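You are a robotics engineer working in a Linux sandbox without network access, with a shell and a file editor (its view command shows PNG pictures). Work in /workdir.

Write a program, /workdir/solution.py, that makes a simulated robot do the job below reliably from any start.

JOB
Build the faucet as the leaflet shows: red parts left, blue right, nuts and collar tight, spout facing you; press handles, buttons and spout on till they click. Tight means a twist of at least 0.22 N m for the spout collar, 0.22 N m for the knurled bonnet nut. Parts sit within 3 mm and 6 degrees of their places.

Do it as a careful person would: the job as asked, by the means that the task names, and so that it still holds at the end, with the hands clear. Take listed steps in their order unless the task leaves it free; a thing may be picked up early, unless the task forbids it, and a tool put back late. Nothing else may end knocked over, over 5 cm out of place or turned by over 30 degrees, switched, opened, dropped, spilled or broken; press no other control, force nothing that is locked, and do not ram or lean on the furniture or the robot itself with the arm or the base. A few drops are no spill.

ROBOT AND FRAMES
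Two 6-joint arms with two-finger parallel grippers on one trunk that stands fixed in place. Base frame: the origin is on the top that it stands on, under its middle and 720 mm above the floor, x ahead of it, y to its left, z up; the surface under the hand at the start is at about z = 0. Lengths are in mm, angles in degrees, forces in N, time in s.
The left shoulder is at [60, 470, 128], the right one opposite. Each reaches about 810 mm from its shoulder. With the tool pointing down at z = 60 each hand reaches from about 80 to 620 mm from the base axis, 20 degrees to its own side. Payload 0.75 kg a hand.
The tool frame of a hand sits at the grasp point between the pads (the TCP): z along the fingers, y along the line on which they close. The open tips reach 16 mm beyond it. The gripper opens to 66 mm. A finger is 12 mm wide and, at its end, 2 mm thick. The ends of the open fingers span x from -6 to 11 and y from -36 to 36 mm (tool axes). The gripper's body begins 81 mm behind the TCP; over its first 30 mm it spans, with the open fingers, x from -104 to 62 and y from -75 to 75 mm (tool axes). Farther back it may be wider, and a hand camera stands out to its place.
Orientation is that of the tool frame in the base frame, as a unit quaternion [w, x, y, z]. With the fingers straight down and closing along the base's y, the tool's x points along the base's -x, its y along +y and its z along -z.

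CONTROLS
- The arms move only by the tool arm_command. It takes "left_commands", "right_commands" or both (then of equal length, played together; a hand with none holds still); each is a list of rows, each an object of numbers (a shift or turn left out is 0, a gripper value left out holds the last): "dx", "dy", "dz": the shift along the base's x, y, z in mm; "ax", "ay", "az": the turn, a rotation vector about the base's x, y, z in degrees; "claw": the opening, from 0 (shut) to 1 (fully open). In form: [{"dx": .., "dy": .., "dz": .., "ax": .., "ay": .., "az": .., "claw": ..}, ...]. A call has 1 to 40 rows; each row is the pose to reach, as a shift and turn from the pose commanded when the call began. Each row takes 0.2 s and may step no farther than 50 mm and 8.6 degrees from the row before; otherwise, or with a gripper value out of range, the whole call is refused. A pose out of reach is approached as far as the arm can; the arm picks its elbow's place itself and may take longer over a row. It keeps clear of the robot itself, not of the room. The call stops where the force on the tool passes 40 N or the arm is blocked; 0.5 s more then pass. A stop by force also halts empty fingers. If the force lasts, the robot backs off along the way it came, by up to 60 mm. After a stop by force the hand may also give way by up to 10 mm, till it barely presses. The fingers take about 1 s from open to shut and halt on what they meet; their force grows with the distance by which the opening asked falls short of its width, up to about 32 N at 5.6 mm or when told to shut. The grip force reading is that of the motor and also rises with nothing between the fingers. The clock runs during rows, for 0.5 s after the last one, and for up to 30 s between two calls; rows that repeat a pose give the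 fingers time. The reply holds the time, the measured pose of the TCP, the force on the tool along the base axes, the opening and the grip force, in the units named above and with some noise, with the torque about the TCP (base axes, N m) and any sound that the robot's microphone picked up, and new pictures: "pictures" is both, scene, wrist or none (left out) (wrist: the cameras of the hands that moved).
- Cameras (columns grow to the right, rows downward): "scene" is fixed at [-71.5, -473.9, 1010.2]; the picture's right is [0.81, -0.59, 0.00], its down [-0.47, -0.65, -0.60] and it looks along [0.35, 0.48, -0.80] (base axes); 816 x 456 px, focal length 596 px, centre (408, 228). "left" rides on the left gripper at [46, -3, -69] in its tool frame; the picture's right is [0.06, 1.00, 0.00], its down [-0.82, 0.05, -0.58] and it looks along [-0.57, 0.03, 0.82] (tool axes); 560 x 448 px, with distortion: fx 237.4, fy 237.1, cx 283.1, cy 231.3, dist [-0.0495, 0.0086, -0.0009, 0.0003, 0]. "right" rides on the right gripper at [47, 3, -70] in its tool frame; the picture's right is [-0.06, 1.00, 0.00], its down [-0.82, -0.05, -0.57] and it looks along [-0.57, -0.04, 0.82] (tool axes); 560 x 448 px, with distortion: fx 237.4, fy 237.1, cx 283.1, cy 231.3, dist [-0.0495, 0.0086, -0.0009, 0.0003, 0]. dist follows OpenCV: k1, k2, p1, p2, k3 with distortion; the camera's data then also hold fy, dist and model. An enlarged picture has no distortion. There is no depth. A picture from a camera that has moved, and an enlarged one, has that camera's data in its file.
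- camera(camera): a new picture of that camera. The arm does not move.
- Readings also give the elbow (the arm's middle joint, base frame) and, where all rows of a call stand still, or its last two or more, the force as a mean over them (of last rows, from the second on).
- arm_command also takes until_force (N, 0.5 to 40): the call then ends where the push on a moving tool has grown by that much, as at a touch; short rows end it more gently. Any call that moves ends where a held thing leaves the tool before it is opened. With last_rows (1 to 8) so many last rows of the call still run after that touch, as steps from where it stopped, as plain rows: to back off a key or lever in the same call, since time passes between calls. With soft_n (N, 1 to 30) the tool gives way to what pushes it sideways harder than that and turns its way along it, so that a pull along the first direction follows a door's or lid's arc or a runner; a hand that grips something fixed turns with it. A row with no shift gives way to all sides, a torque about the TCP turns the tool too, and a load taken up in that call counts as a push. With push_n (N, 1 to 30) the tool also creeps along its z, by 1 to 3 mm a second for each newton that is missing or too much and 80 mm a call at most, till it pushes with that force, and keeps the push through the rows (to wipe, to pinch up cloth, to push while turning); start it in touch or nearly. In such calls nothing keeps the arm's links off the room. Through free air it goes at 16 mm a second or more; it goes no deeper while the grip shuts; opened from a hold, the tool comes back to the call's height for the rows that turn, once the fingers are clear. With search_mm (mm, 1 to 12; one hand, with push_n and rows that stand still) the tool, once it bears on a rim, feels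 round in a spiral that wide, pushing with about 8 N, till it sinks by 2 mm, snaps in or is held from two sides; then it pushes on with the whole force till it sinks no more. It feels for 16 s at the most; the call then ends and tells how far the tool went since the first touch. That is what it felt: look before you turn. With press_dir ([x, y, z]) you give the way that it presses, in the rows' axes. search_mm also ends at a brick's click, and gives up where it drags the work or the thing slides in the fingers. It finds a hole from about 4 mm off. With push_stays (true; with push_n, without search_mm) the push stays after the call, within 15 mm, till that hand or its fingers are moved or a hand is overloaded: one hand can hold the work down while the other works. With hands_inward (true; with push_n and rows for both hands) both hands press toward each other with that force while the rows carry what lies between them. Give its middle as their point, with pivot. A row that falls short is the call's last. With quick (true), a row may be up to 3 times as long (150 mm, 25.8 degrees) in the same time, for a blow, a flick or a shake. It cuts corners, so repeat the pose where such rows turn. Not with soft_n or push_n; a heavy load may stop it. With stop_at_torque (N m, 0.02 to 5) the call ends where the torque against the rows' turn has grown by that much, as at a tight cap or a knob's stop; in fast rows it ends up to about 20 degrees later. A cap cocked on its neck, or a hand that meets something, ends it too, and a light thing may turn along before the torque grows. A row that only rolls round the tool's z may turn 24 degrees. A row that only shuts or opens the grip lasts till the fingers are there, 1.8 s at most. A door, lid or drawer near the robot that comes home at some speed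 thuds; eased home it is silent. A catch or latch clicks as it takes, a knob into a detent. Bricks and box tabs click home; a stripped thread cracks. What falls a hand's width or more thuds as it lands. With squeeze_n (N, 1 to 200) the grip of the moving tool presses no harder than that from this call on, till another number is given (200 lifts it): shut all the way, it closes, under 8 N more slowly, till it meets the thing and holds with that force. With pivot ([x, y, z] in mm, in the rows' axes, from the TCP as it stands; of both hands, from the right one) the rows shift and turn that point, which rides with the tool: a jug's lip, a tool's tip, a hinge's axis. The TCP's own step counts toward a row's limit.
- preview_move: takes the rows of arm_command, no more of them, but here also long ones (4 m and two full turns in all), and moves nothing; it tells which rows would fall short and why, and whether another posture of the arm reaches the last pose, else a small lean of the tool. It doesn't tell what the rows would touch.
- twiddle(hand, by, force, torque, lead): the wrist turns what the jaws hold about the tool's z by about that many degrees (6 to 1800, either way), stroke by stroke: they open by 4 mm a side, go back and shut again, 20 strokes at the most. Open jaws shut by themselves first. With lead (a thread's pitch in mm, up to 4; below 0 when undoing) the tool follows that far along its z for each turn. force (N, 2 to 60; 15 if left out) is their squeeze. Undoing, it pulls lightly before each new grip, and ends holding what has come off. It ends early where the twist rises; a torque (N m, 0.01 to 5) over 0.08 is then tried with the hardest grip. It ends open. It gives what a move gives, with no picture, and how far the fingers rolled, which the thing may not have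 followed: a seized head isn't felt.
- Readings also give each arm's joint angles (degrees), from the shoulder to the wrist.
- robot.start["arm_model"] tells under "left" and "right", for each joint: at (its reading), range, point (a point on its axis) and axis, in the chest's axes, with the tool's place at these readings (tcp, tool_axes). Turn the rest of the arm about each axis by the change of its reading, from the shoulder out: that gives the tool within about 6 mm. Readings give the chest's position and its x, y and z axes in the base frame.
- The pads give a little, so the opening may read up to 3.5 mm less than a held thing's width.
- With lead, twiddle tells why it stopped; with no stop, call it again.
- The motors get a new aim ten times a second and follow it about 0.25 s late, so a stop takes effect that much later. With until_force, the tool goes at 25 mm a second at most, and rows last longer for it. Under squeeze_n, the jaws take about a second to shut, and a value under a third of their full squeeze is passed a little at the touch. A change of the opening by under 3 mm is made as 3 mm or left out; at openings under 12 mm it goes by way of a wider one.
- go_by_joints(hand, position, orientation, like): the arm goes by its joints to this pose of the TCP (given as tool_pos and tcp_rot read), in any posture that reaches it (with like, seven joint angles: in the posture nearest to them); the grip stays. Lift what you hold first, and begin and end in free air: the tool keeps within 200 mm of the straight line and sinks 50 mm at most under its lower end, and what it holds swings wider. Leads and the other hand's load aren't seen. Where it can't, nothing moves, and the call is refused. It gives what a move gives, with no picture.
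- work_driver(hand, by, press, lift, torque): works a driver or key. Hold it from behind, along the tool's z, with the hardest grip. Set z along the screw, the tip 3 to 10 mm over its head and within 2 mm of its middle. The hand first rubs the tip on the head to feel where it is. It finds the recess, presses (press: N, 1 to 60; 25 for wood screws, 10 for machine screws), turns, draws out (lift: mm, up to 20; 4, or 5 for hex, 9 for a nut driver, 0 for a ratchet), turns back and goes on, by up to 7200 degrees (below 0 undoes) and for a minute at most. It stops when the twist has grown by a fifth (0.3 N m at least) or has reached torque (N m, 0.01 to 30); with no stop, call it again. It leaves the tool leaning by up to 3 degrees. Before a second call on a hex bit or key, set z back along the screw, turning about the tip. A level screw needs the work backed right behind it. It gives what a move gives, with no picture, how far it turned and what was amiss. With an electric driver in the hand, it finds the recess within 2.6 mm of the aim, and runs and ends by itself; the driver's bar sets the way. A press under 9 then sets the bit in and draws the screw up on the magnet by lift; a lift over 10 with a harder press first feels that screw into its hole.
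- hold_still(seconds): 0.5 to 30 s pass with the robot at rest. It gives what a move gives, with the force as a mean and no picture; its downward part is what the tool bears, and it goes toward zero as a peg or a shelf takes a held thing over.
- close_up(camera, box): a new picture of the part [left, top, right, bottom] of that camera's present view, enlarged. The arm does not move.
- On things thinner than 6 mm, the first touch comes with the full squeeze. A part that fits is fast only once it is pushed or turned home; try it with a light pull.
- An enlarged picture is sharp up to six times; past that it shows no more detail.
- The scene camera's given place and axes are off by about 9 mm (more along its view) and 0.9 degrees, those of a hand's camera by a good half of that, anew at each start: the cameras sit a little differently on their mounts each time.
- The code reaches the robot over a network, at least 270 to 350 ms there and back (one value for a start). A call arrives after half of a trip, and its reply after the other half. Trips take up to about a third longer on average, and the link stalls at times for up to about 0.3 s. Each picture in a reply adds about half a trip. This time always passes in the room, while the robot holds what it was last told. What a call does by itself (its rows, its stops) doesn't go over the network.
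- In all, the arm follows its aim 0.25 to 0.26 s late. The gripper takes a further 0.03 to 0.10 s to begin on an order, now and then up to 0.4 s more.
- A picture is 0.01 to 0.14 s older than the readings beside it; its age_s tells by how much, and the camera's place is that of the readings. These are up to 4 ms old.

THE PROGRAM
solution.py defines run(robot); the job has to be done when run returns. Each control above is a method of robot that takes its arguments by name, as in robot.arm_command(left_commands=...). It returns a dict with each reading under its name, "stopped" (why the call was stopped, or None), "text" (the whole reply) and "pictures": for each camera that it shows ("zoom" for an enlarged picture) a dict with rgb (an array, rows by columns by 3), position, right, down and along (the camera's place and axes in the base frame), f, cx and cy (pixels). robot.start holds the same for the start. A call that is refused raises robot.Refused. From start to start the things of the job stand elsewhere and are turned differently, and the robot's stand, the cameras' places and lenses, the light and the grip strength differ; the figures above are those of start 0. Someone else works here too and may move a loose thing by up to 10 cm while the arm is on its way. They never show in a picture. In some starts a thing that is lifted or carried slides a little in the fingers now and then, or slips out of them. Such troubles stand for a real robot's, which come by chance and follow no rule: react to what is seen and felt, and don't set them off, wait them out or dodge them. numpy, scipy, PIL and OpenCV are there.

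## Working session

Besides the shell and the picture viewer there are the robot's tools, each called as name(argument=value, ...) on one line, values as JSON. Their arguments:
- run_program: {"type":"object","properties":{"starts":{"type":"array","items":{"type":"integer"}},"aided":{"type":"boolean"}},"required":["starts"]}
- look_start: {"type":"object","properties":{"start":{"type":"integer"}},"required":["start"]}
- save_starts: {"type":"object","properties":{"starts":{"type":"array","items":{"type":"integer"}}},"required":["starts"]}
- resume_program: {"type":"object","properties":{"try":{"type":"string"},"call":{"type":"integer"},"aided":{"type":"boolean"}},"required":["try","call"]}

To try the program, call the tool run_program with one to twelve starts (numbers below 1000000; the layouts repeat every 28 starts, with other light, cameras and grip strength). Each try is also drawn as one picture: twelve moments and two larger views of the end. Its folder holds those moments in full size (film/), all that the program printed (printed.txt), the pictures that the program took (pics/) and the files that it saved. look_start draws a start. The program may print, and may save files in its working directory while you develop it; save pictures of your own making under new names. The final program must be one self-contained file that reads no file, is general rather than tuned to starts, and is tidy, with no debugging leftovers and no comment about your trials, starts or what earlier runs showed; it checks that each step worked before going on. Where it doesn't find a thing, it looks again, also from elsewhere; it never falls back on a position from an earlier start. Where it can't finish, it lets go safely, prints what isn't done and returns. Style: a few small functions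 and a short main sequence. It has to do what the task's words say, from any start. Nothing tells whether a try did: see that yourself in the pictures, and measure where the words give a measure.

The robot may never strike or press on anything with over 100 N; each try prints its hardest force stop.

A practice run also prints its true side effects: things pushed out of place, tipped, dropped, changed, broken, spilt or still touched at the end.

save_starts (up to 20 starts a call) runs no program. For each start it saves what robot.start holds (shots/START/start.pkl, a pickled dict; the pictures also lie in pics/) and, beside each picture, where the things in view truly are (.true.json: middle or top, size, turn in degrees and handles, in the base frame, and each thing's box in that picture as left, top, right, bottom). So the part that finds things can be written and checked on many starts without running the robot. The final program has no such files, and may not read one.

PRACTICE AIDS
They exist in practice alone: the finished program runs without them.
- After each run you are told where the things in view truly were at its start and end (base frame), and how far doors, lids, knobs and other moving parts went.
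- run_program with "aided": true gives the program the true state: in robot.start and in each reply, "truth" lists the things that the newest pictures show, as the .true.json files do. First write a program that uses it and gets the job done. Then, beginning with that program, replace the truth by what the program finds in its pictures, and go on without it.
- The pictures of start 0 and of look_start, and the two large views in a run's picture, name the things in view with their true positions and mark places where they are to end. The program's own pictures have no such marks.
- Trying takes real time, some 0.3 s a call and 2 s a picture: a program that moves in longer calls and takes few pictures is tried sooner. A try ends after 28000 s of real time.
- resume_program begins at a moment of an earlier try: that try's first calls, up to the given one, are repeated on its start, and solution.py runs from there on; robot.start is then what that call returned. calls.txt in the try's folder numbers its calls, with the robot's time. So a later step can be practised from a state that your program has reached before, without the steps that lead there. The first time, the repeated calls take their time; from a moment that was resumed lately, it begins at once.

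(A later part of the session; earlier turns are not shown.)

```bash
cd /workdir; sed -n 1,530p dev/faucet.py
```

```text
"""Builds the two-handle faucet of the leaflet with both arms. Lengths are in mm, angles in degrees.

Each arm calibrates itself on pictures of the base slab. The hand cameras then find the parts, and
every part is measured before it is gripped, again in the fingers, and once more where it was put.
"""
import contextlib
import functools
import itertools
from dataclasses import dataclass

import cv2
import numpy as np
from scipy.ndimage import gaussian_filter1d
from scipy.optimize import least_squares
from scipy.spatial import cKDTree
from scipy.spatial.transform import Rotation


class Trouble(Exception):
    """A step did not work."""


class Lost(Trouble):
    """A thing is not where it was thought to be."""

    def __init__(self, thing, what):
        super().__init__(f'the {thing.kind.name} {what}')
        self.thing = thing


MISHAPS = Trouble, ValueError, IndexError, cv2.error       # the last three when a picture gives nothing to work on


# ---------------------------------------------------------------- poses (4 x 4)

inv, norm = np.linalg.inv, np.linalg.norm


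def pose(place=(0, 0, 0), turn=(0, 0, 0)):
    result = np.eye(4)
    result[:3, :3] = cv2.Rodrigues(np.radians(np.array(turn, float)))[0]
    result[:3, 3] = place
    return result


def about(axis, angle):
    return pose(turn=np.eye(3)['xyz'.index(axis)] * angle)


def raised(frame, height):
    return pose((0, 0, height)) @ frame


def swivelled(frame, angle):
    """A pose turned about the upright through its origin."""
    return moved(frame, np.array([0, 0, 0, 0, 0, angle]))


def carry(frame, points):
    return np.asarray(points, float) @ frame[:3, :3].T + frame[:3, 3]


def difference(goal, start):
    """The shift and the rotation vector, in base axes, that lead from one pose to another."""
    turn = Rotation.from_matrix(goal[:3, :3] @ start[:3, :3].T).as_rotvec(degrees=True)
    return np.r_[goal[:3, 3] - start[:3, 3], turn]


def moved(frame, step):
    result = pose(turn=step[3:]) @ frame
    result[:3, 3] = frame[:3, 3] + step[:3]
    return result


def strides(goal, start, shift, turn):
    """How many steps of at most a shift and a turn lie between two poses."""
    step = difference(goal, start)
    return int(max(norm(step[:3]) / shift, norm(step[3:]) / turn)) + 1


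def heading(vector):
    return np.degrees(np.arctan2(vector[1], vector[0]))


def tilt(frame):
    return np.degrees(np.arccos(np.clip(frame[2, 2], -1, 1)))


def wrap(angle, period=360):
    return (angle + period / 2) % period - period / 2


def grid(*axes):
    return np.stack(np.meshgrid(*axes, indexing='ij'), -1).reshape(-1, len(axes))


def solid(low, high, step=4):
    """Points that fill a box."""
    return grid(*(np.linspace(a, b, int((b - a) / step) + 2) for a, b in zip(low, high)))


def box(low, high, step=8):
    """Points on the faces of a box."""
    points = solid(low, high, step)
    return points[((points == low) | (points == high)).any(1)]


def circle(radius, height, count=24):
    angle = np.arange(count) * 2 * np.pi / count
    return np.c_[radius * np.cos(angle), radius * np.sin(angle), np.full(count, height)]


def tube(radius, foot, top):
    """Points on a closed cylinder."""
    levels = [(radius, z) for z in np.linspace(foot, top, int((top - foot) / 8) + 2)]
    levels += [(r, top) for r in np.arange(2, radius, 8)]
    return np.vstack([circle(r, z, int(r * 0.8) + 4) for r, z in levels])


# ---------------------------------------------------------------- pictures and edge models

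# A tint weighs red, green and blue so that a clear edge makes a step of about one, higher inside.
# Polished parts mirror what is round them, so any change of colour counts as their edge.
ANY = np.zeros(3)
LIGHT = np.array([1, 1, 1]) / 120
YELLOW = np.array([1, 1, 0]) / 80
COOL = np.array([-1, 0, 1]) / 20
CHROME = np.array([0, 0, 1]) / 35
RED = np.array([1, -0.8, -0.2]) / 35
BLUE = np.array([-1, 0, 1]) / 45
UP = np.array([0, 0, 1.0])


def edges(points, tangents, tint, facing=UP):
    """Rows of point, tangent (inside on its left), tint and the side from which it can be seen."""
    return np.hstack([np.broadcast_to(a, np.shape(points)) for a in (points, tangents, tint, facing)])


def line(start, end, tint, count, facing=UP):
    start, end = np.array(start, float), np.array(end, float)
    points = start + np.outer(np.arange(count) + 0.5, end - start) / count
    return edges(points, (end - start) / norm(end - start), tint, facing)


def ring(radius, height, tint, x=0, y=0, count=36):
    points = circle(radius, height, count)
    return edges(points + (x, y, 0), np.cross(UP, points) / radius, tint)


def frame_of(x, y, half_x, half_y, tint, step, height=0):
    """The four sides of a level rectangle."""
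    corners = np.array([(1, -1), (1, 1), (-1, 1), (-1, -1), (1, -1)]) * (half_x, half_y) + (x, y)
    return np.vstack([line((*a, height), (*b, height), tint, int(norm(b - a) / step))
                      for a, b in zip(corners, corners[1:])])


def unit(vectors):
    return vectors / (norm(vectors, axis=-1, keepdims=True) + 1e-9)


class Lathe:
    """The edge model of a turned part, from the corners (radius, height) of its section, counterclockwise."""

    def __init__(self, *corners, grooves=(), upto=np.inf):
        self.corners, self.grooves, self.upto = np.array(corners, float), grooves, upto
        self.solid = np.zeros((320, 120), np.uint8)
        cv2.fillPoly(self.solid, [np.round(self.corners * 4).astype(np.int32) + (0, 2)], 1)
        self.solid = cv2.erode(self.solid, np.ones((3, 3)))

    def __call__(self, eye):
        sides = np.roll(self.corners, -1, 0) - self.corners
        normals = unit(sides[:, ::-1] * (1, -1))
        rows = [ring(radius, height, ANY) for radius, height in self.grooves]
        for (radius, height), side, before, after in zip(self.corners, sides, np.roll(normals, 1, 0), normals):
            rim = ring(radius + 1e-3, height, ANY, count=int(14 + 2 * radius))
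            sight = np.c_[unit(rim[:, :2]) @ eye[:2] - radius, eye[2] - rim[:, 2]]
            first, second = sight @ before > 0, sight @ after > 0
            rows.append(rim[(radius > 0) & ((first != second) | first & (before @ after < 0.8))])
            reach = radius - after[1] * (eye[2] - height) / max(after[0], 1e-6)
            for sign in (1, -1) if after[0] > 0 and abs(reach) < 0.9 * norm(eye[:2]) and norm(side) > 2 else ():
                turn = about('z', heading(eye) + sign * np.degrees(np.arccos(reach / norm(eye[:2]))))
                ends = carry(turn, [(radius, 0, height), (radius + side[0], 0, height + side[1])])
                rows.append(line(*ends, ANY, int(norm(side) / 2.5) + 1))
        rows = np.vstack(rows) * (np.arange(12) < 9)
        return rows[~self.hides(rows[:, :3], eye) & (rows[:, 2] < self.upto)]

    def hides(self, points, eye):
        probes = points[:, None] + unit(eye - points)[:, None] * np.arange(1, 70, 1.5)[:, None]
        cells = np.stack([norm(probes[..., :2], axis=2), probes[..., 2]], -1) * 4 + (0, 2)
        return sample(self.solid, cells).any(1)


def pipe(axis, radius, eye):
    """The outline of a bent tube from points along its middle."""
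    tangents = unit(np.gradient(axis, axis=0))
    across = unit(np.cross(tangents, eye - axis))
    return np.vstack([edges(axis + side * across, tangents, ANY, 0) for side in (radius, -radius)])


def placed(model, frame):
    """An edge model moved to a pose."""
    def rows_from(eye):
        rows = model(carry(inv(frame), eye))
        turn = frame[:3, :3].T
        return np.hstack([carry(frame, rows[:, :3]), rows[:, 3:6] @ turn, rows[:, 6:9], rows[:, 9:] @ turn])
    return rows_from


class View:
    """A picture without distortion, with the pose of its camera and what the fingers leave free."""

    def __init__(self, picture, eye):
        self.eye = eye
        self.focus = np.array([picture['f'], picture.get('fy', picture['f'])])
        self.centre = np.array([picture['cx'], picture['cy']]) - 0.5
        rgb = np.ascontiguousarray(picture['rgb'])
        if 'dist' in picture:
            matrix = np.r_[np.c_[np.diag(self.focus), self.centre], [[0, 0, 1]]]
            rgb = cv2.undistort(rgb, matrix, np.array(picture['dist'], float))
        self.rgb = rgb.astype(np.float32)
        self.free = np.ones(rgb.shape[:2], np.uint8)
        self.grain = min(np.sqrt(picture['f'] / 237), 2)

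    def project(self, points):
        local = (points - self.eye[:3, 3]) @ self.eye[:3, :3]
        return local[..., :2] / np.maximum(local[..., 2:], 3) * self.focus + self.centre

    def cast(self, pixels, height):
        rays = np.c_[(pixels - self.centre) / self.focus, np.ones(len(pixels))] @ self.eye[:3, :3].T
        return self.eye[:3, 3] + rays * (height - self.eye[2, 3]) / np.minimum(rays[:, 2:], -0.05)

    def cover(self, points):
        cv2.fillPoly(self.free, [self.project(points).astype(np.int32)], 0)

    def shadow(self, clouds):
        """The pixels that some things take up."""
        mask, points = np.zeros_like(self.free), np.vstack(clouds)
        for pixel, depth in zip(self.project(points).astype(int).tolist(), carry(inv(self.eye), points)[:, 2]):
            if depth > 40:
                cv2.circle(mask, pixel, int(8 * self.focus[0] / depth) + 1, 1, -1)
        return mask > 0

    def trace(self, model, frame):
        """The edges of a model that face the camera, their pixels and their outward normals."""
        rows = model(carry(inv(frame), self.eye[:3, 3]))
        facing = ((carry(inv(frame), self.eye[:3, 3]) - rows[:, :3]) * rows[:, 9:]).sum(1) >= 0
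        rows = rows[facing] if facing.any() else rows
        pixels = self.project(carry(frame, rows[:, :3]))
        along = self.project(carry(frame, rows[:, :3] + 0.1 * rows[:, 3:6])) - pixels
        normals = along[:, ::-1] * (-1, 1) / (norm(along, axis=1, keepdims=True) + 1e-9)
        return rows, pixels, normals


def sample(image, pixels):
    pixels = np.clip(pixels, -9, 9999).astype(np.float32)
    return cv2.remap(image, pixels[..., 0], pixels[..., 1], cv2.INTER_LINEAR)


def contrast(steps, tints):
    """How well some steps of colour suit the tints of their edges."""
    return (steps * tints).sum(-1) + ~tints.any(-1) * norm(steps, axis=-1) / 45


def seek(view, model, frame, spread, rounds=5, count=1500):
    """The pose near frame, within a spread along and about its own axes, with the best contrast."""
    random = np.random.default_rng(0)
    mean, cover = np.zeros(6), np.diag(np.square(spread) + 1e-6)
    for _ in range(rounds):
        rows, pixels, normals = view.trace(model, frame @ pose(mean[:3], mean[3:]))
        steps = random.multivariate_normal(mean, cover, count)
        turns = Rotation.from_rotvec(steps[:, 3:], degrees=True).as_matrix()
        spots = view.project(carry(frame, rows[:, :3] @ turns.transpose(0, 2, 1) + steps[:, None, :3]))
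        gap = np.clip(np.median(spots.std(0)) / 5, 1.5, 5 * view.grain)
        rgb = cv2.GaussianBlur(view.rgb, (0, 0), gap / 2)
        inner, outer = spots - gap * normals, spots + gap * normals
        values = contrast(sample(rgb, inner) - sample(rgb, outer), rows[:, 6:9])
        seen = sample(view.free, inner) * sample(view.free, outer)
        order = np.argsort(-(np.clip(values, -1, 1) * seen).sum(1))
        best = steps[order[:count // 100]]
        mean, cover = best[:3].mean(0), 0.5 * np.cov(best.T) + 0.12 * cover
    return frame @ pose(best[0, :3], best[0, 3:])


def find_edges(view, rows, pixels, normals, reach):
    """How far along its normal each edge lies in the picture, whether it is clear, and in view."""
    offsets = np.arange(-reach - 3, reach + 3.1, 0.5)
    spots = pixels[:, None] + normals[:, None] * offsets[:, None] * view.grain
    values = sum(sample(view.rgb, spots + normals[:, None, ::-1] * (-aside, aside) * view.grain) for aside in (-1, 0, 1))
    slope = contrast(-gaussian_filter1d(values / 3, 2, axis=1, order=1), rows[:, None, 6:9])
    free = sample(view.free, spots).astype(np.float32)
    free = cv2.erode(free, np.ones((1, 9), np.uint8))
    peak = 6 + np.argmax((slope * free * (1 - 0.5 * (offsets / reach) ** 2))[:, 6:-6], 1)
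    left, top, right = (slope[np.arange(len(peak)), peak + i] for i in (-1, 0, 1))
    fraction = np.clip((left - right) / np.minimum(left - 2 * top + right, -1e-9) / 2, -1, 1)
    seen = free[:, len(offsets) // 2] > 0
    return offsets[peak] + fraction / 2, seen & (top > 0.04) & (top >= np.maximum(left, right)), seen


class Fit:
    """A model's pose fitted to the edges in a view, starting within a spread of a guess."""

    def __init__(self, view, model, guess, spread, reaches=(10, 6, 4, 3, 2)):
        prior, step = np.diag(1 / np.square(spread)), np.zeros(6)
        self.pose, self.share, self.count, self.weight = guess, 0, 0, prior
        for reach in reaches:
            rows, pixels, normals = view.trace(model, self.pose)
            offsets, clear, seen = find_edges(view, rows, pixels, normals, reach)
            if clear.sum() < 8:
                self.share = self.count = 0
                return
            nudged = [self.pose @ pose(d[:3], d[3:]) for d in np.eye(6) * 0.01]
            slopes = np.array([((view.project(carry(f, rows[:, :3])) - pixels) * normals).sum(1)
                               for f in nudged]).T * 100 / view.grain
            change = np.zeros(6)
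            for scale in np.array([1, 0.5, 0.3, 0.25, 0.25]) * reach:
                trust = clear / (1 + ((offsets - slopes @ change) / scale) ** 2) / 1.5
                self.weight = slopes.T * trust @ slopes
                change = np.linalg.solve(self.weight + prior, slopes.T * trust @ offsets - prior @ step)
            step += change
            self.pose = self.pose @ pose(change[:3], change[3:])
        self.count = (clear & (abs(offsets - slopes @ change) < 1)).sum()
        self.share = self.count / max(seen.sum(), len(rows) / 3)

    @property
    def score(self):
        return self.count * self.share


def best_fit(fits):
    return max(fits, key=lambda fit: fit.score)


def locate(view, model, guess, spread, rounds=5):
    """The best of some fits within a spread of a guess."""
    found = seek(view, model, guess, spread, rounds)
    starts = (guess, (3, 2, 2)), (found, (4, 3, 2)), (found, (10, 6, 4, 3, 2))
    return best_fit(Fit(view, model, start, np.add(spread, 0.01), reaches) for start, reaches in starts)


# ---------------------------------------------------------------- the things

SLAB_HEIGHT, SIDE = 50, 100
SLAB_EDGES = np.vstack([
    frame_of(-46, SIDE, 8.35, 20.35, RED, 3), frame_of(-46, -SIDE, 8.35, 20.35, BLUE, 3),
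    ring(10.8, 27, -YELLOW, y=SIDE), ring(8.85, 40, -YELLOW), ring(10.8, 27, -YELLOW, y=-SIDE)])
SHANKS = np.vstack([tube(15, 0, 40)] + [tube(15, 0, 27) + (0, y, 0) for y in (-SIDE, SIDE)])
TRIMMINGS = np.vstack([SHANKS] + [box((-55, y - 21, -1), (-37, y + 21, 0)) for y in (-SIDE, SIDE)])
SLAB_RIM = frame_of(0, 0, 59.5, 169.2, COOL, 9)
SLAB_RIM[:, 9:] = np.cross(UP, SLAB_RIM[:, 3:6])
SLAB_CLOUD = np.vstack([box((-60, -170, -30), (60, 170, 0), 5), SHANKS]
                       + [box((-80, y - 20, -SLAB_HEIGHT), (80, y + 20, -29), 5) for y in (-140, 140)])


def slab_edges(eye):
    return np.vstack([SLAB_EDGES, SLAB_RIM])


def plate_edges(eye):
    """The plate's x axis points to its square end."""
    round_end = ring(27.4, 12, CHROME, x=-107, count=72)[20:53]
    corners = ring(11.4, 12, CHROME, x=123, y=16, count=40)[1:10], ring(11.4, 12, CHROME, x=123, y=-16, count=40)[31:]
    sides = [line((-105 * s, -27.4 * s, 12), (105 * s, -27.4 * s, 12), CHROME, 24) for s in (1, -1)]
    holes = [ring(15.7, 12, -CHROME, x=x, count=24) for x in (-SIDE, 0, SIDE)]
    return np.vstack([round_end, *corners, *sides, *holes, line((134.4, -15, 12), (134.4, 15, 12), CHROME, 6)])


COLLAR_EDGES = Lathe((14.7, 0), (20.5, 0), (20.5, 28), (14.7, 28))
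NUT_EDGES = Lathe((14.5, 0), (18.6, 0), (18.4, 19), (8.9, 19), (8.9, 14.6), (14.5, 14.6))
DOME_EDGES = Lathe((20.2, 0), (24.8, 0), (24.3, 20), (23.5, 24.5), (21.3, 28.5), (17.7, 31), (12, 32), (9.2, 32),
                   (9.2, 27.5), (15, 25), (20.2, 18))
CARTRIDGE_EDGES = Lathe((0, 0), (9.2, 0), (10.2, 1), (10.2, 25.8), (8.45, 25.8), (8.45, 39.4), (5.85, 39.4),
                        (5.85, 64.5), (4.75, 66), (0, 66), grooves=((10.2, 5), (10.2, 19)))
BUTTON_EDGES = Lathe((0, 0), (6, 0), (6, 7.4), (10.55, 7.4), (10.55, 15.8), (7, 17.5), (0, 18.5))
HUB_EDGES = Lathe((6.8, 0), (12.8, 0), (12.7, 33.4), (12.1, 34), (6.6, 34), (6.6, 26.6), (0, 26.6), (0, 21), (6.8, 21))
SPOKE_EDGES = Lathe((0, 10), (4.2, 10), (4.2, 21), (5.9, 23.5), (5.9, 26.5), (4.6, 28.8), (0, 29.1))
SPOKES = [about('z', angle) @ pose((0, 0, 26), (0, 90, 0)) for angle in (0, 90, 180, 270)]


def handle_edges(eye):
    hub, spokes = HUB_EDGES(eye), np.vstack([placed(SPOKE_EDGES, spoke)(eye) for spoke in SPOKES])[::2]
    for spoke in SPOKES:
        hub = hub[~SPOKE_EDGES.hides(carry(inv(spoke), hub[:, :3]), carry(inv(spoke), eye))]
    return np.vstack([hub, spokes[~HUB_EDGES.hides(spokes[:, :3], eye)]])


def spout_axis(step):
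    """The middle line of the spout, from the top of its sleeve to its outlet, which lies toward x."""
    arc, riser = np.arange(0, np.pi + 0.15, step / 55), np.arange(78, 154, step)
    x, z = np.r_[0 * riser, 55 - 55 * np.cos(arc)], np.r_[riser, 154.5 + 55 * np.sin(arc)]
    return np.c_[x, 0 * x, z]


SLEEVE_EDGES = Lathe((0, 29.5), (13.8, 29.5), (13.8, 69.5), (9, 79), (0, 79), upto=74)
OUTLET_EDGES = placed(Lathe((0, 0), (10.5, 0), (10.5, 16.5), (8.9, 16.5), (8.9, 30), (0, 30), upto=17), pose((110, 0, 126)))


def spout_edges(eye):
    rows, middle = np.vstack([SLEEVE_EDGES(eye), OUTLET_EDGES(eye), pipe(spout_axis(4), 8.9, eye)]), spout_axis(4) - eye
    sights = rows[:, :3] - eye
    along = unit(sights) @ middle.T
    behind = (norm(middle, axis=1) ** 2 - along ** 2 < 8 ** 2) & (along < norm(sights, axis=1, keepdims=True) - 10)
    return rows[~behind.any(1)]


def block_edges(eye):
    holes = [ring(radius, 22, -LIGHT, x, y, 12) for x, radius in ((-86, 10.5), (-23, 6)) for y in (-27.5, 27.5)]
    return np.vstack([frame_of(-55.5, 0, 54, 49.5, LIGHT, 8, 22), frame_of(82, 0, 26, 49.5, LIGHT, 8, 39), *holes])


def leaflet_edges(eye):
    corners = (134, 210, 265), (0, 210, 0), (0, -210, 0), (134, -210, 265)
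    return np.vstack([line(a, b, COOL, 30, (-1, 0, 0.5)) for a, b in zip(corners, corners[1:])])


@dataclass(eq=False)
class Kind:
    name: str
    colour: str
    mark: float             # height at which that shows
    cloud: np.ndarray
    edges: object
    grip: tuple = ()        # height for the middle of the pads, and the opening that is read there
    waists: tuple = ()      # the same for turning it over, each with the leans of the hand that it allows
    rests: tuple = (0,)     # leans of its axis at which it can rest
    offset: float = 3.5     # of its axis along the tool's x
    spins: tuple = (0,)     # turns of the hand about its axis that suit it
    period: int = 15        # the least turn about its axis that makes no difference
    roll: float = 0         # its turn about its axis when it lies
    sunk: float = 0         # how deep it stands in its holder

    @property
    def height(self):
        return self.cloud[:, 2].max()

    @property
    def round(self):
        return self.period < 90

    def rest(self, frame):
        return min(self.rests, key=lambda lean: abs(lean - tilt(frame)))

    def leans(self, frame):
        """Whether it must be leaning on something, or lies too unevenly to tell."""
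        return abs(tilt(frame) - self.rest(frame)) > 6 or self is SPOUT and self.rest(frame) > 0

    def middle(self, frame):
        """The point about which it turns on a level top."""
        return carry(frame, (0, 0, self.height / 2 * (self.rest(frame) > 0)))

    def resting(self, place, bearing=0, lean=0):
        """Its pose on a level top, with its middle over a place."""
        frame = about('z', bearing) @ about('y', lean) @ about('z', self.roll * (lean != 0))
        return pose(place - np.r_[self.middle(frame)[:2], carry(frame, self.cloud)[:, 2].min()]) @ frame


ASKEW = 35, 45, 55, 66, 78, 90, 102, 114, 125, 135, 157, 180


def cartridge(colour):
    return Kind(f'{colour} cartridge', colour, 14, np.vstack([tube(10, 0, 39), tube(6, 39, 66)]), CARTRIDGE_EDGES,
                (52, 10.5), [(19, 19.4, ASKEW), (50, 10.5, ASKEW)], (0, 90))


def button(colour):
    return Kind(f'{colour} button', colour, 14, np.vstack([tube(6, 0, 7), tube(10.5, 7, 18.5)]), BUTTON_EDGES,
                (18.8, 19.3), [(11, 19.3, ASKEW)], (0, 90, 180))


PLATE = Kind('deck plate', 'grey', 12, box((-135, -28, 0), (135, 28, 12)), plate_edges, (11, 55.2), spins=(0, 180), period=360)
COLLAR = Kind('collar', 'grey', 26, tube(21, 0, 28), COLLAR_EDGES, (16, 40.3), [(14, 40.3, ASKEW)], (0, 90), 0)
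NUT = Kind('nut', 'brass', 14, tube(19, 0, 19), NUT_EDGES, (13, 36.3), [(9.5, 36.3, ASKEW)], (0, 90, 180), 0)
DOME = Kind('dome', 'grey', 27, tube(24.5, 0, 32), DOME_EDGES, (12, 48.1), [(13, 48.1, ASKEW)], (0, 90, 180))
HANDLE_CLOUD = np.vstack([tube(12.5, 0, 34)] + [carry(spoke, tube(5.7, 16, 28)) for spoke in SPOKES])
HANDLE = Kind('handle', 'grey', 28, HANDLE_CLOUD, handle_edges, (30, 27.3),
              [(26, 30, (12, 24, 34)), (8, 24.6, ASKEW[6:])], (0, 61.5, 180), 4, (45,), 90, 45)
RED_CARTRIDGE, BLUE_CARTRIDGE = cartridge('red'), cartridge('blue')
RED_BUTTON, BLUE_BUTTON = button('red'), button('blue')
SPOUT_CLOUD = np.vstack([tube(8, 0, 29), tube(14, 29, 72), tube(10.5, 126, 143) + (110, 0, 0)]
                        + [spout_axis(7) + 9 * side for side in np.r_[np.eye(3), -np.eye(3)]])
SPOUT_BERTH = np.vstack([SPOUT_CLOUD] + [tube(min(11 + x / 8, 17), 0, z + 11) + (x, 0, 0) for x, _, z in spout_axis(14)[5:]])
SPOUT = Kind('spout', '', 0, SPOUT_CLOUD, spout_edges, (150, 17), rests=(0, 90), period=360, roll=90, sunk=29)
BLOCK_CLOUD = np.vstack([solid((near, -50, 0), (far, 50, top)) for near, far, top in ((-110, -2, 22), (-2, 56, 12), (56, 108, 39))])
BLOCK = Kind('block', 'pale', 25, BLOCK_CLOUD, block_edges, period=360)
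LEAFLET_CLOUD = np.array([(x + (134 - x) * z / 265, y, z) for x, y, z in grid((0, 193), range(-210, 211, 10), range(0, 271, 9))])
LEAFLET = Kind('leaflet', '', 0, LEAFLET_CLOUD, leaflet_edges)
SOCKET = pose((83, 0, 10), (0, 0, -90)) @ about('y', 2)
KIT = (BLOCK, PLATE, RED_CARTRIDGE, BLUE_CARTRIDGE, RED_BUTTON, BLUE_BUTTON, NUT, NUT, COLLAR, DOME, DOME, HANDLE, HANDLE)


@dataclass(eq=False)
class Thing:
    kind: Kind
    pose: np.ndarray
    share: float = 1        # of its edges that were seen when it was found
    fitted: bool = False
    clicked: bool = False
    turned: float = 0       # how far it has been screwed on

    def cloud(self):
        return carry(self.pose, self.kind.cloud)

    def in_hole(self):
        return self.kind.sunk and not self.kind.rest(self.pose)

    def bulk(self):
        """The room that the hands keep out of. They come from above, so that includes all under the spout's bend."""
        return carry(self.pose, SPOUT_BERTH) if self.in_hole() else self.cloud()


def fit_thing(view, kind, frame, spread, origin=np.eye(4)):
    """Fits a thing's pose. The spread is along and about the axes of origin, which is given in the thing's frame."""
    fit = locate(view, placed(kind.edges, inv(origin)), frame @ origin, spread)
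    fit.pose = fit.pose @ inv(origin)
    return fit


def fit_resting(view, kind, frame, shift, rise=0.5):
    """Fits a thing that may have slid and turned on a level top."""
    lying = 0 < kind.rest(frame) < 180
    turn = shift * (3.5 if lying or kind is HANDLE else 0 if kind.round else 0.05 if kind is SPOUT else 0.4)
    spread = (shift, shift, shift / 2, shift, shift, shift) if kind.leans(frame) else (shift, shift, rise, 0.3, 0.3, turn)
    return fit_thing(view, kind, frame, spread, inv(frame) @ pose(kind.middle(frame)))


# ---------------------------------------------------------------- the arms

DOWN = about('y', 180)
UPPER_ARM, FOREARM, WRIST = np.array([60.0, 0, 300]), 300, 200
LOWEST, HIGHEST = np.array([-170, -98, 35, -165, 8, -168]), np.array([170, 66, 172, 165, 121, 168])
PALM, BERTH = (0, 0, -60), 144      # the robot keeps this point of the hand so far from the shoulder
```

```bash
cd /workdir; sed -n 530,1000p dev/faucet.py
```

```text
PALM, BERTH = (0, 0, -60), 144      # the robot keeps this point of the hand so far from the shoulder
FULL_OPENING, TIP, HARDEST = 66, 16, 200
FINGER_OUTLINE = np.array([(-2, -0.5, 17), (10, -0.5, 17), (10, 2, 17), (12.5, 14, -4), (15, 23, -21), (18, 37, -32),
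                           (16, 42, -40), (9, 42, -48), (-8, 58, -61), (-28, 58, -66), (-28, 5, -66)])
FINGER = np.vstack([grid(np.linspace(-2 - 26 * t, 10 + 18 * t, 3 + int(4 * t)),
                         np.linspace(0, 3 + 30 * min(1.5 * t, 1), 2 + int(3 * t)), [TIP - 80 * t])
                    for t in np.linspace(0, 1, 11)])
HAND = np.vstack([box((-36, -76, -112), (32, 76, -80), 14), box((-105, -26, -142), (-30, 26, -88), 14),
                  box((40, -12, -95), (66, 12, -58), 12), box((-32, -32, -230), (32, 32, -112), 22)])
ELBOW = grid((-30, 80), (-35, 35), (240, 325))
# How far off the readings may be: joint zeros, droop under gravity, camera mount, shoulder place.
ERROR_SPREAD = np.r_[1, 1, 1, 2.5, 2.5, 2.5, 0.01, 0.3, 0.3, 0.3, 0.3, 0.01, 6, 6, 6, 0.5, 0.5, 0.5, 1.5, 1.5, 1]


def forward(joints):
    """The tool's pose from the shoulder."""
    forearm = about('z', joints[0]) @ about('y', joints[1] + joints[2])
    tool = forearm @ about('z', joints[3]) @ about('y', joints[4]) @ about('z', joints[5])
    tool[:3, 3] = elbow(joints) + FOREARM * forearm[:3, 2] + WRIST * tool[:3, 2]
    return tool


def elbow(joints):
    return carry(about('z', joints[0]) @ about('y', joints[1]), UPPER_ARM)


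def backward(tool):
    """The joint angles, elbow up, for a pose from the shoulder."""
    wrist = tool[:3, 3] - WRIST * tool[:3, 2]
    span, upper = norm(wrist), norm(UPPER_ARM)
    lean, up, down = np.degrees(np.arccos(np.clip(
        [wrist[2] / span, (upper ** 2 + span ** 2 - FOREARM ** 2) / (2 * upper * span),
         (FOREARM ** 2 + span ** 2 - upper ** 2) / (2 * FOREARM * span)], -1, 1)))
    shoulder = lean - up - heading(UPPER_ARM[::-2])
    rest = about('y', -lean - down) @ about('z', -heading(wrist)) @ tool
    return np.array([heading(wrist), shoulder, lean + down - shoulder, heading(rest[:2, 2]), tilt(rest),
                     heading(rest[2, :2] * (-1, 1))])


def droop(joints):
    q = np.radians(joints)
    pitch = q[1] + q[2]
    return np.sin([0, q[1], pitch, q[3], pitch + q[4], 0])


def play(joints):
    """How far each joint trails its command by friction, which at the shoulder grows with the reach."""
    return np.array([0.08, 0.15 + norm(forward(joints)[:2, 3]) / 680, 0.42, 0.15, 0.15, 0.12])


def sag(joints):
    """How far each joint's command lies above where the arm's weight leaves it."""
    return np.array([0, -norm(forward(joints)[:2, 3]) / 430, -0.3, 0, -0.15, 0])


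def finger_edges(opening):
    strokes = (((11.6, 13.5, -4), (10.7, 1.6, 9.3), 14), ((8.4, 0, TIP), (0.5, 0, TIP), 6),
               ((-2.55, 0.27, 13), (-17.5, 4.3, -30), 20))
    rows = []
    for (start, end, count), side in itertools.product(strokes, (1, -1)):
        ends = (np.array([start, end]) + (0, opening / 2, 0)) * (1, side, 1)
        rows.append(line(*ends[::side], -LIGHT, count, facing=0))
    return np.vstack(rows)


class Link:
    """The robot's controls, keeping the newest readings."""

    def __init__(self, robot):
        self.robot, self.readings = robot, robot.start

    def __call__(self, control, **arguments):
        try:
            reply = getattr(self.robot, control)(**arguments)
        except self.robot.Refused as refusal:
            raise Trouble(f'{control} was refused: {refusal}') from None
        if 'left_tool_pos' in reply:
            self.readings = reply
        return reply


class Arm:
    """One arm with its camera. Poses are true ones, as far as the calibration in `error` knows."""

    def __init__(self, link, side):
        self.link, self.side, self.sign = link, side, 1 if side == 'left' else -1
        self.shoulder = np.add(link.readings['arm_model'][side]['point'][1], link.readings['chest position'])
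        self.error = np.zeros(len(ERROR_SPREAD))
        self.sightings, self.tried, self.bumped = [], [], False
        self.slack = np.zeros(6)
        self.load = self.hold = self.grip = self.origin = self.free_level = None
        self.lens = {key: link.readings['pictures'][side][key] for key in ('f', 'cx', 'cy')}

    def reading(self, name):
        return np.array(self.link.readings[f'{self.side}_{name}'])

    def joints(self):
        """The joint angles as read, sharpened by the finer reading of the tool's place."""
        angles = np.delete(self.reading('joint angles'), 2)
        angles[[0, 3, 5]] *= -self.sign
        tool = forward(angles)
        tool[:3, 3] = self.reading('tool_pos') - self.shoulder
        return angles + wrap(backward(tool) - angles)

    def tool(self, joints=None, error=None):
        joints = self.joints() if joints is None else joints
        error = self.error if error is None else error
        return pose(self.shoulder + error[18:]) @ forward(joints + error[:6] + error[6:12] * droop(joints))

    def mount(self, error=None):
        error = self.error if error is None else error
        usual = pose((47, -3 * self.sign, -70), (-1.05 * self.sign, -35.1, -3.35 * self.sign))
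        return moved(usual @ about('z', 90), error[12:18])

    def joints_for(self, tool):
        joints = backward(pose(-self.shoulder - self.error[18:]) @ tool)
        return joints - self.error[:6] - self.error[6:12] * droop(joints)

    def reaches(self, tool):
        joints = self.joints_for(tool)
        return (joints > LOWEST).all() and (joints < HIGHEST).all() and norm(carry(forward(joints), PALM)) > BERTH

    def load_pose(self):
        return self.tool() @ self.hold

    def opening(self):
        return float(self.reading('grip_width'))

    def feels(self, grip):
        """Whether the shut fingers have something between them that is as wide as the grip expects."""
        return abs(self.opening() - grip.width) < 4.5 and self.reading('grasp_force') > 8

    def body(self, tool, opening):
        """Points on the fingers, the hand, the forearm and the elbow."""
        finger, joints = FINGER + (0, opening / 2, 0), self.joints_for(tool)
        upper = pose(self.shoulder) @ about('z', joints[0]) @ about('y', joints[1])
        forearm = np.linspace(carry(upper, UPPER_ARM), carry(tool, (0, 0, -WRIST)), 12)[2:] - (0, 0, 35)
        return np.vstack([carry(tool, np.vstack([finger, finger * (1, -1, 1), HAND])), forearm, carry(upper, ELBOW)])

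    def send(self, steps, opening=None, **options):
        rows = [dict(zip(('dx', 'dy', 'dz', 'ax', 'ay', 'az'), map(float, step))) for step in steps]
        if opening is not None:
            for row in rows:
                row['claw'] = min(opening / FULL_OPENING, 1.0)
        reply = self.link('arm_command', **{f'{self.side}_commands': rows}, **options)
        if self.load and 'snap' in str(reply.get('heard')):
            self.load.clicked = True
        return reply

    def steer(self, stops, opening=None, **options):
        """Goes through joint angles, a row each, leading every joint by the play that its friction makes."""
        start, slack, lag = self.joints(), self.slack, play(stops[-1])
        aims = [start + sag(start) + slack]
        for before, joints in zip([start, *stops], stops):
            way = np.sign(joints - before)
            slack = np.where(abs(joints - before) > 0.04, way * np.maximum(lag, way * slack), slack)
            aim = joints + sag(joints) + slack
            aims.extend(np.linspace(aims[-1], aim, strides(forward(aim), forward(aims[-1]), 47, 8.2) + 1)[1:])
        reply = self.send([difference(forward(aim), forward(aims[0])) for aim in aims[1:]], opening, **options)
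        wound = np.clip(slack + stops[-1] - self.joints(), -lag - 0.6, lag + 0.6)
        idle = np.minimum(abs(self.joints() - start), abs(stops[-1] - start)) < 0.12
        self.slack = np.where(idle, wound, np.clip(slack, -lag, lag)) * (not reply['stopped'])
        return reply

    def roll(self, angle, rest=0, **options):
        """Turns the wrist alone, and rests for some rows."""
        angles = np.r_[np.linspace(0, angle, int(abs(angle) / 8) + 2)[1:], [angle] * rest]
        return self.steer(self.joints() + np.outer(angles, np.eye(6)[5]), **options)

    def slide(self, goal, pace=10, **options):
        """Goes straight to the goal."""
        start, end = forward(self.joints()), forward(self.joints_for(goal))
        shares = np.linspace(0, 1, strides(end, start, pace, 5) + 1)[1:]
        return self.steer([backward(moved(start, share * difference(end, start))) for share in shares], **options)

    def follow(self, route, pace, opening=None):
        """Goes through a list of joint angles."""
        stops = [self.joints()]
        for goal in route:
            for count in itertools.count(1):
                leg = np.linspace(stops[-1], goal, count + 1)
                tools = [forward(joints) for joints in leg]
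                if all(strides(b, a, pace, 6.2) == 1 for a, b in zip(tools, tools[1:])):
                    break
            stops.extend(leg[1:] if abs(goal - leg[0]).max() > 0.01 else [])
        for first in range(1, len(stops), 26):
            reply = self.steer(stops[first:first + 26], opening)
            if reply['stopped']:
                raise Trouble(f'the {self.side} arm was stopped: {reply["stopped"]}')

    def settle(self, start, goal, tolerance=1.3):
        """Comes to the goal from about the start in equal steps of every joint, so that none of them sticks."""
        joints = self.joints_for(goal)
        lead = self.joints_for(start) - joints
        lead[[0, 3, 5]] = np.where(lead[[0, 3, 5]] < -0.3, -1, 1) * (1.3, 2.0, 1.8)
        for _ in range(3):
            for rest in (1, 0.5, 0):
                self.follow([joints + rest * lead], 20 if rest == 1 else 4)
            miss = (inv(goal) @ self.tool())[:3, 3]
            if miss[2] < -7:
                raise Trouble(f'something is in the way of the {self.side} hand')
            if norm(miss[:2]) < tolerance:
                break

    def set_opening(self, opening, **options):
        return self.send([np.zeros(6)], opening, **options)

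    def view(self, picture, masked=True, joints=None):
        tool = self.tool(joints)
        view = View(picture, tool @ self.mount())
        for side in (1, -1) if masked else ():
            view.cover(carry(tool, (FINGER_OUTLINE + (0, self.opening() / 2, 0)) * (1, side, 1)))
        view.free[-20:] &= 'dist' not in picture
        return view

    def picture(self):
        return self.send([np.zeros(6)], pictures='wrist')['pictures'][self.side]

    def zoom(self, points, margin=14):
        """An enlarged view of the place where some points are."""
        local = carry(inv(self.tool() @ self.mount()), points)
        pixels = local[:, :2] / np.maximum(local[:, 2:], 3) * self.lens['f'] + (self.lens['cx'], self.lens['cy'])
        half = np.clip((np.ptp(pixels, axis=0) / 2 + margin).dot(np.diag([1, 1.25])).max(), 48, 270) * np.array([1, 0.8])
        middle = np.clip((pixels.min(0) + pixels.max(0)) / 2, half, (560, 448) - half)
        part = [int(v) for v in np.r_[middle - half, middle + half]]
        return self.view(self.link('close_up', camera=self.side, box=part)['pictures']['zoom'])


# ---------------------------------------------------------------- the workplace and ways through it

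POST = np.vstack([tube(62, 0, 50), tube(52, 50, 110)] + [tube(32, z, z + 40) - (0.25 * (z - 110), 0, 0) for z in range(110, 600, 40)])
ARM_BASE = np.vstack([tube(102, 0, 20), tube(58, 20, 80), tube(48, 80, 170)])
WALL = grid(np.arange(-100, 760, 12), [0], np.arange(0, 620, 12))
FENCE = grid([745], np.arange(-1000, 900, 12), np.arange(0, 620, 12))
UNKNOWN = grid(np.arange(120, 760, 12), np.arange(-800, 760, 12), [0])


class World:
    """The arms, the slab's pose and the things that have been found."""

    def __init__(self, robot):
        link = Link(robot)
        self.arms = [Arm(link, 'left'), Arm(link, 'right')]
        self.slab = None
        self.things, self.pictures = [], []
        self.wall = -585        # the table is known to be free this far to the right
        self.ceiling = 0        # the height of what may stand on it unseen
        self.lost_at = None

    def bounds(self):
        """How far to the right and to the left parts are looked for."""
        return max(self.wall + 15, self.slab[1, 3] - 700), min(770, self.slab[1, 3] + 700)

    def missing(self, wanted=KIT):
        kinds = [thing.kind for thing in self.things]
        return [kind for kind in dict.fromkeys(wanted) if kinds.count(kind) < max(KIT.count(kind), 1)]

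    def add(self, thing):
        """Keeps a find, unless it is known already or surer ones make up the kit. The block comes with the spout."""
        twins = [twin for twin in self.things if twin.kind is thing.kind and not twin.fitted]
        if all(norm(twin.pose[:2, 3] - thing.pose[:2, 3]) > 45 for twin in twins):
            surplus = not self.missing([thing.kind])
            self.things += [thing] + [Thing(SPOUT, thing.pose @ SOCKET)] * (thing.kind is BLOCK)
            if surplus:
                self.things.remove(min(twins + [thing], key=lambda twin: twin.share))

    def forget(self, thing):
        if not thing.fitted and not thing.clicked:
            self.lost_at = thing.pose
            self.things = [other for other in self.things if other is not thing]

    def fixtures(self, slab=SLAB_CLOUD):
        clouds = [POST] + [ARM_BASE + arm.shoulder * (1, 1, 0) for arm in self.arms]
        return clouds if self.slab is None else clouds + [carry(self.slab, slab)]

    def obstacles(self, without=()):
        clouds = [FENCE, WALL + (0, self.wall, 0), *self.fixtures()]
        clouds += [thing.bulk() for thing in self.things if thing not in without]
        return cKDTree(np.vstack(clouds + [UNKNOWN + (0, 0, self.ceiling)] * bool(self.ceiling)))


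def clearance(obstacles, points, most=40):
    return min(obstacles.query(points, distance_upper_bound=most)[0].min(), most)


def overhead(arm, tool, height):
    """Joint angles that lift the tool to a height, drawn toward the shoulder as far as it has to be."""
    tool = raised(tool, max(height - tool[2, 3], 0))
    inward = (arm.shoulder - tool[:3, 3]) * (1, 1, 0)
    options = np.array([arm.joints_for(pose(share * inward) @ tool) for share in np.arange(0, 0.6, 0.02)])
    allowed = np.clip(options, LOWEST, HIGHEST)
    return allowed[np.argmin(norm(options - allowed, axis=1) + 0.1 * np.arange(len(options)))]


def fly(world, arm, goal, opening=None):
    """Takes the hand to a pose over the lowest way that is clear, or high up if its last way was not."""
    obstacles, start = world.obstacles([arm.load]), arm.tool()
    load = carry(arm.hold, arm.load.kind.cloud) if arm.load else np.zeros((0, 3))

    def room(tool):
        points = np.vstack([arm.body(tool, max(arm.opening(), opening or 0)), carry(tool, load)])
        return min(clearance(obstacles, points), points[:, 2].min())

    ends, choices = np.array([room(start), room(goal)]), []
    for height in (0, 130, 180, 240, 300, 350, 400, 460)[5 if arm.bumped else int(norm(difference(goal, start)[:2]) > 60):]:
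        route = [arm.joints(), overhead(arm, start, height), overhead(arm, goal, height), arm.joints_for(goal)]
        tools = [arm.tool(joints) for a, b in zip(route, route[1:])
                 for joints in np.linspace(a, b, int(abs(b - a).max() / 3) + 2)]
        away = np.array([[norm(tool[:3, 3] - end[:3, 3]) for end in (start, goal)] for tool in tools])
        needed = np.minimum((ends + away / 4).min(1), 30)
        choices.append((min(room(tool) - need for tool, need in zip(tools, needed)), route))
        if choices[-1][0] > -4:
            break
    arm.bumped = True
    arm.follow(max(choices, key=lambda choice: choice[0])[1][1:], 28 if arm.load else 32, opening)
    arm.bumped = False
    if norm(arm.tool()[:3, 3] - goal[:3, 3]) > 14:
        arm.slide(goal)


def park(world, arm):
    home = pose(arm.shoulder * (1, 1, 0) + (280, -20 * arm.sign, 350)) @ DOWN
    fly(world, arm, home)


def travel(world, arm, goal, opening=None):
    for other in world.arms:
        if other is not arm and other.sign * other.tool()[1, 3] < 380:
            park(world, other)
    fly(world, arm, goal, opening)


def viewpoint(world, arm, target, distance, out=0, aside=0, roll=0):
    """A free pose from which the camera has the target above the fingers, near the leans asked for."""
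    bearing, obstacles = about('z', heading(target - arm.shoulder)), world.obstacles()
    sight = arm.mount()[:3, 3], np.array([-0.17, 0, 0.985])
    changes = grid(np.arange(-20, 71, 10), (0, -15, 15), (0, -30, 30, -60, 60, -90, 90), (1, 1.2, 1.45, 1.75, 2.1, 2.5))
    for more, side, turn, scale in changes[np.argsort(abs(changes - (0, 0, 0, 1)) @ (1, 1, 0.3, 70))]:
        tool = bearing @ about('y', -out - more + 10) @ about('x', aside + side) @ DOWN @ about('z', roll + turn)
        tool[:3, 3] = target - carry(tool, sight[0] + sight[1] * distance * scale)
        if arm.reaches(tool) and tool[2, 3] > world.ceiling + 32:
            points = arm.body(tool, FULL_OPENING)
            if clearance(obstacles, points) > 28 and points[:, 2].min() > 30:
                return tool
    raise Trouble(f'no place to look from at {np.round(target)}')


# ---------------------------------------------------------------- calibration

def note_sighting(arm, view, fit, joints, floor):
    """Keeps the pose in the camera of the slab, or of the fingers if no joint angles are given."""
    spread = inv(fit.weight + 1e-3 * np.eye(6)) + np.diag(np.square(floor))
    arm.sightings.append((joints, inv(view.eye) @ fit.pose, np.linalg.cholesky(inv(spread)).T))


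def calibrate(world):
    """Fits both arms' errors and the slab's place to all sightings."""
    def misses(values):
        slab = pose((*values[:2], SLAB_HEIGHT), (0, 0, values[2]))
        result = [(values[:3] - (290, 0, 0)) / (50, 500, 5)]
        for arm, error in zip(world.arms, values[3:].reshape(2, -1)):
            result.append(error / ERROR_SPREAD)
            for joints, seen, weight in arm.sightings:
                found = arm.mount(error) @ seen
                if joints is not None:
                    found = inv(slab) @ arm.tool(joints, error) @ found
                result.append(weight @ difference(found, pose()))
        return np.concatenate(result)

    start = np.r_[(290, 0) if world.slab is None else world.slab[:2, 3], 0, world.arms[0].error, world.arms[1].error]
    values = least_squares(misses, start, loss='soft_l1', f_scale=2, x_scale='jac', max_nfev=8).x
    world.slab = pose((*values[:2], SLAB_HEIGHT), (0, 0, values[2]))
    for arm, error in zip(world.arms, values[3:].reshape(2, -1)):
        arm.error = error


def sight_fingers(arm, picture):
    view, rows = arm.view(picture, masked=False), finger_edges(arm.opening())
    guess = seek(view, lambda eye: rows, arm.tool(), (6, 6, 8, 0, 0, 0))
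    fit = Fit(view, lambda eye: rows, guess, (6, 6, 6, 0.4, 0.4, 0.4))
    if fit.share > 0.5:
        note_sighting(arm, view, fit, None, (0.5, 0.3, 0.5, 0.5, 0.5, 0.5))
        arm.error[12:15] = (inv(fit.pose) @ view.eye)[:3, 3] - arm.mount(0 * arm.error)[:3, 3]
    return fit.share > 0.5


def sight_slab(world, arm, picture):
    view = arm.view(picture)
    known = sum(joints is not None for joints, _, _ in arm.sightings)
    guess = world.slab if known else spot_slab(view)
    scale = 1 if known < 3 else 0.3
    guess = seek(view, slab_edges, guess, np.array([12, 12, 12, 3, 3, 2.5]) * scale, rounds=7)
    fit = Fit(view, slab_edges, guess, (20, 20, 20, 5, 5, 5))
    good = fit.share > 0.42 and fit.count > 70
    if good:
        note_sighting(arm, view, fit, arm.joints(), (0.2, 0.2, 0.2, 0.04, 0.04, 0.04))
        calibrate(world)
    return good


def study_slab(world, arm, looks):
    """Takes sightings of the slab: each look is a place along it, a distance, two leans and a roll."""
    for along, distance, out, aside, roll in looks:
        target = np.array([290, 60 * arm.sign - 60 + along, SLAB_HEIGHT]) if world.slab is None \
            else carry(world.slab, (-10, along * arm.sign, 0))
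        travel(world, arm, viewpoint(world, arm, target, distance, out, aside * arm.sign, roll * arm.sign))
        picture = arm.picture()
        if sum(joints is None for joints, _, _ in arm.sightings) < 2:
            sight_fingers(arm, picture)
        sight_slab(world, arm, picture)
        world.pictures.append((arm, arm.joints(), picture))


HIGH_LOOKS = ((0, 370, 10, 0, -45), (0, 370, 10, -15, 40), (30, 370, 20, 15, -110), (0, 370, 25, 0, 110))
LOW_LOOKS = ((50, 200, 10, 0, -40), (0, 220, 10, 20, 60), (0, 200, 20, -20, -130), (-50, 200, 10, 0, 10),
             (50, 220, -10, 0, 130))


# ---------------------------------------------------------------- finding things

PLACES = grid(range(0, 561, 40), range(-800, 701, 40), [15])


def table_pixels(view, right=-1000, left=770):
    """The pixels that look down on the working part of the table."""
    places = view.cast(grid(range(448), range(560))[:, ::-1], 15).reshape(448, 560, 3)
    steep = norm(places - view.eye[:3, 3], axis=2) < 1.75 * view.eye[2, 3]
    return steep & (view.free > 0) & ((places > (-80, right, 0)) & (places < (650, left, 99))).all(2)


def colours(view):
    """Which pixels are pale, red, blue, grey or brass, judged against the wood of the table round them."""
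    red, green, blue = np.log(cv2.GaussianBlur(view.rgb, (0, 0), 0.7) + 8).transpose(2, 0, 1)
    shades = np.dstack([red - blue, 0.58 * red - green + 0.42 * blue, green])
    wood = (abs(red - blue - 0.6) < 0.35) & table_pixels(view)
    shades -= np.median(shades[wood], axis=0) if wood.any() else (0.55, 0, 4.5)
    wood = (wood & (abs(shades) < (0.22, 0.06, 0.7)).all(2)).astype(np.float32)
    shades -= cv2.blur(shades * wood[..., None], (171, 171)) / (cv2.blur(wood, (171, 171))[..., None] + 0.05)
    warm, pink, light = shades.transpose(2, 0, 1)
    return {'pale': (light > 0.3) & (warm > -0.42), 'blue': warm < -1.0,
            'red': (pink > 0.18) & (warm > -0.1) & (light + pink + 0.42 * warm > -0.95),
            'grey': (abs(warm + 0.6) < 0.32) & (abs(pink) < 0.1),
            'brass': ((pink < -0.08) | (light > 0.4)) & (warm > -0.3)}


def colour_maps(view, x, y, height):
    """The colours of a view as seen from straight above, on a grid at a height."""
    pixels = view.project(grid(x, y, [height])).reshape(len(x), len(y), 2)
    return {name: sample((mask * view.free).astype(np.float32), pixels) for name, mask in colours(view).items()}


def spot_slab(view):
    x, y = np.arange(150, 430, 4.0), np.arange(-560, 400, 4.0)
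    flat = colour_maps(view, x, y, SLAB_HEIGHT)
    score = cv2.blur(flat['grey'], (85, 30))
    for name, side in (('red', SIDE), ('blue', -SIDE)):
        label = cv2.dilate(cv2.blur(flat[name], (8, 3)), np.ones((5, 7)))
        score = score + np.roll(cv2.GaussianBlur(label, (0, 0), 2), (11, -side // 4), (0, 1))
    row, column = np.unravel_index(score.argmax(), score.shape)
    return pose((x[row], y[column], SLAB_HEIGHT))


def spot_spout(view):
    """The pose of a lying spout that best follows a narrow grey band."""
    x, y, finds = np.arange(-60, 700, 4.0), np.arange(-900, 800, 4.0), []
    grey = colour_maps(view, x, y, 14)['grey']
    band = cv2.GaussianBlur(grey, (0, 0), 1.5) - cv2.GaussianBlur(grey, (0, 0), 5)
    for bearing, lean in grid(range(0, 360, 8), (90, -90)):
        frame = SPOUT.resting((0, 0, 0), bearing, lean)
        cells = np.round(carry(frame, np.r_[grid([0], [0], (34, 48, 62)), spout_axis(14)])[:, :2] / -4).astype(int)
        score = sum(np.roll(band, cell, (0, 1)) for cell in cells)
```

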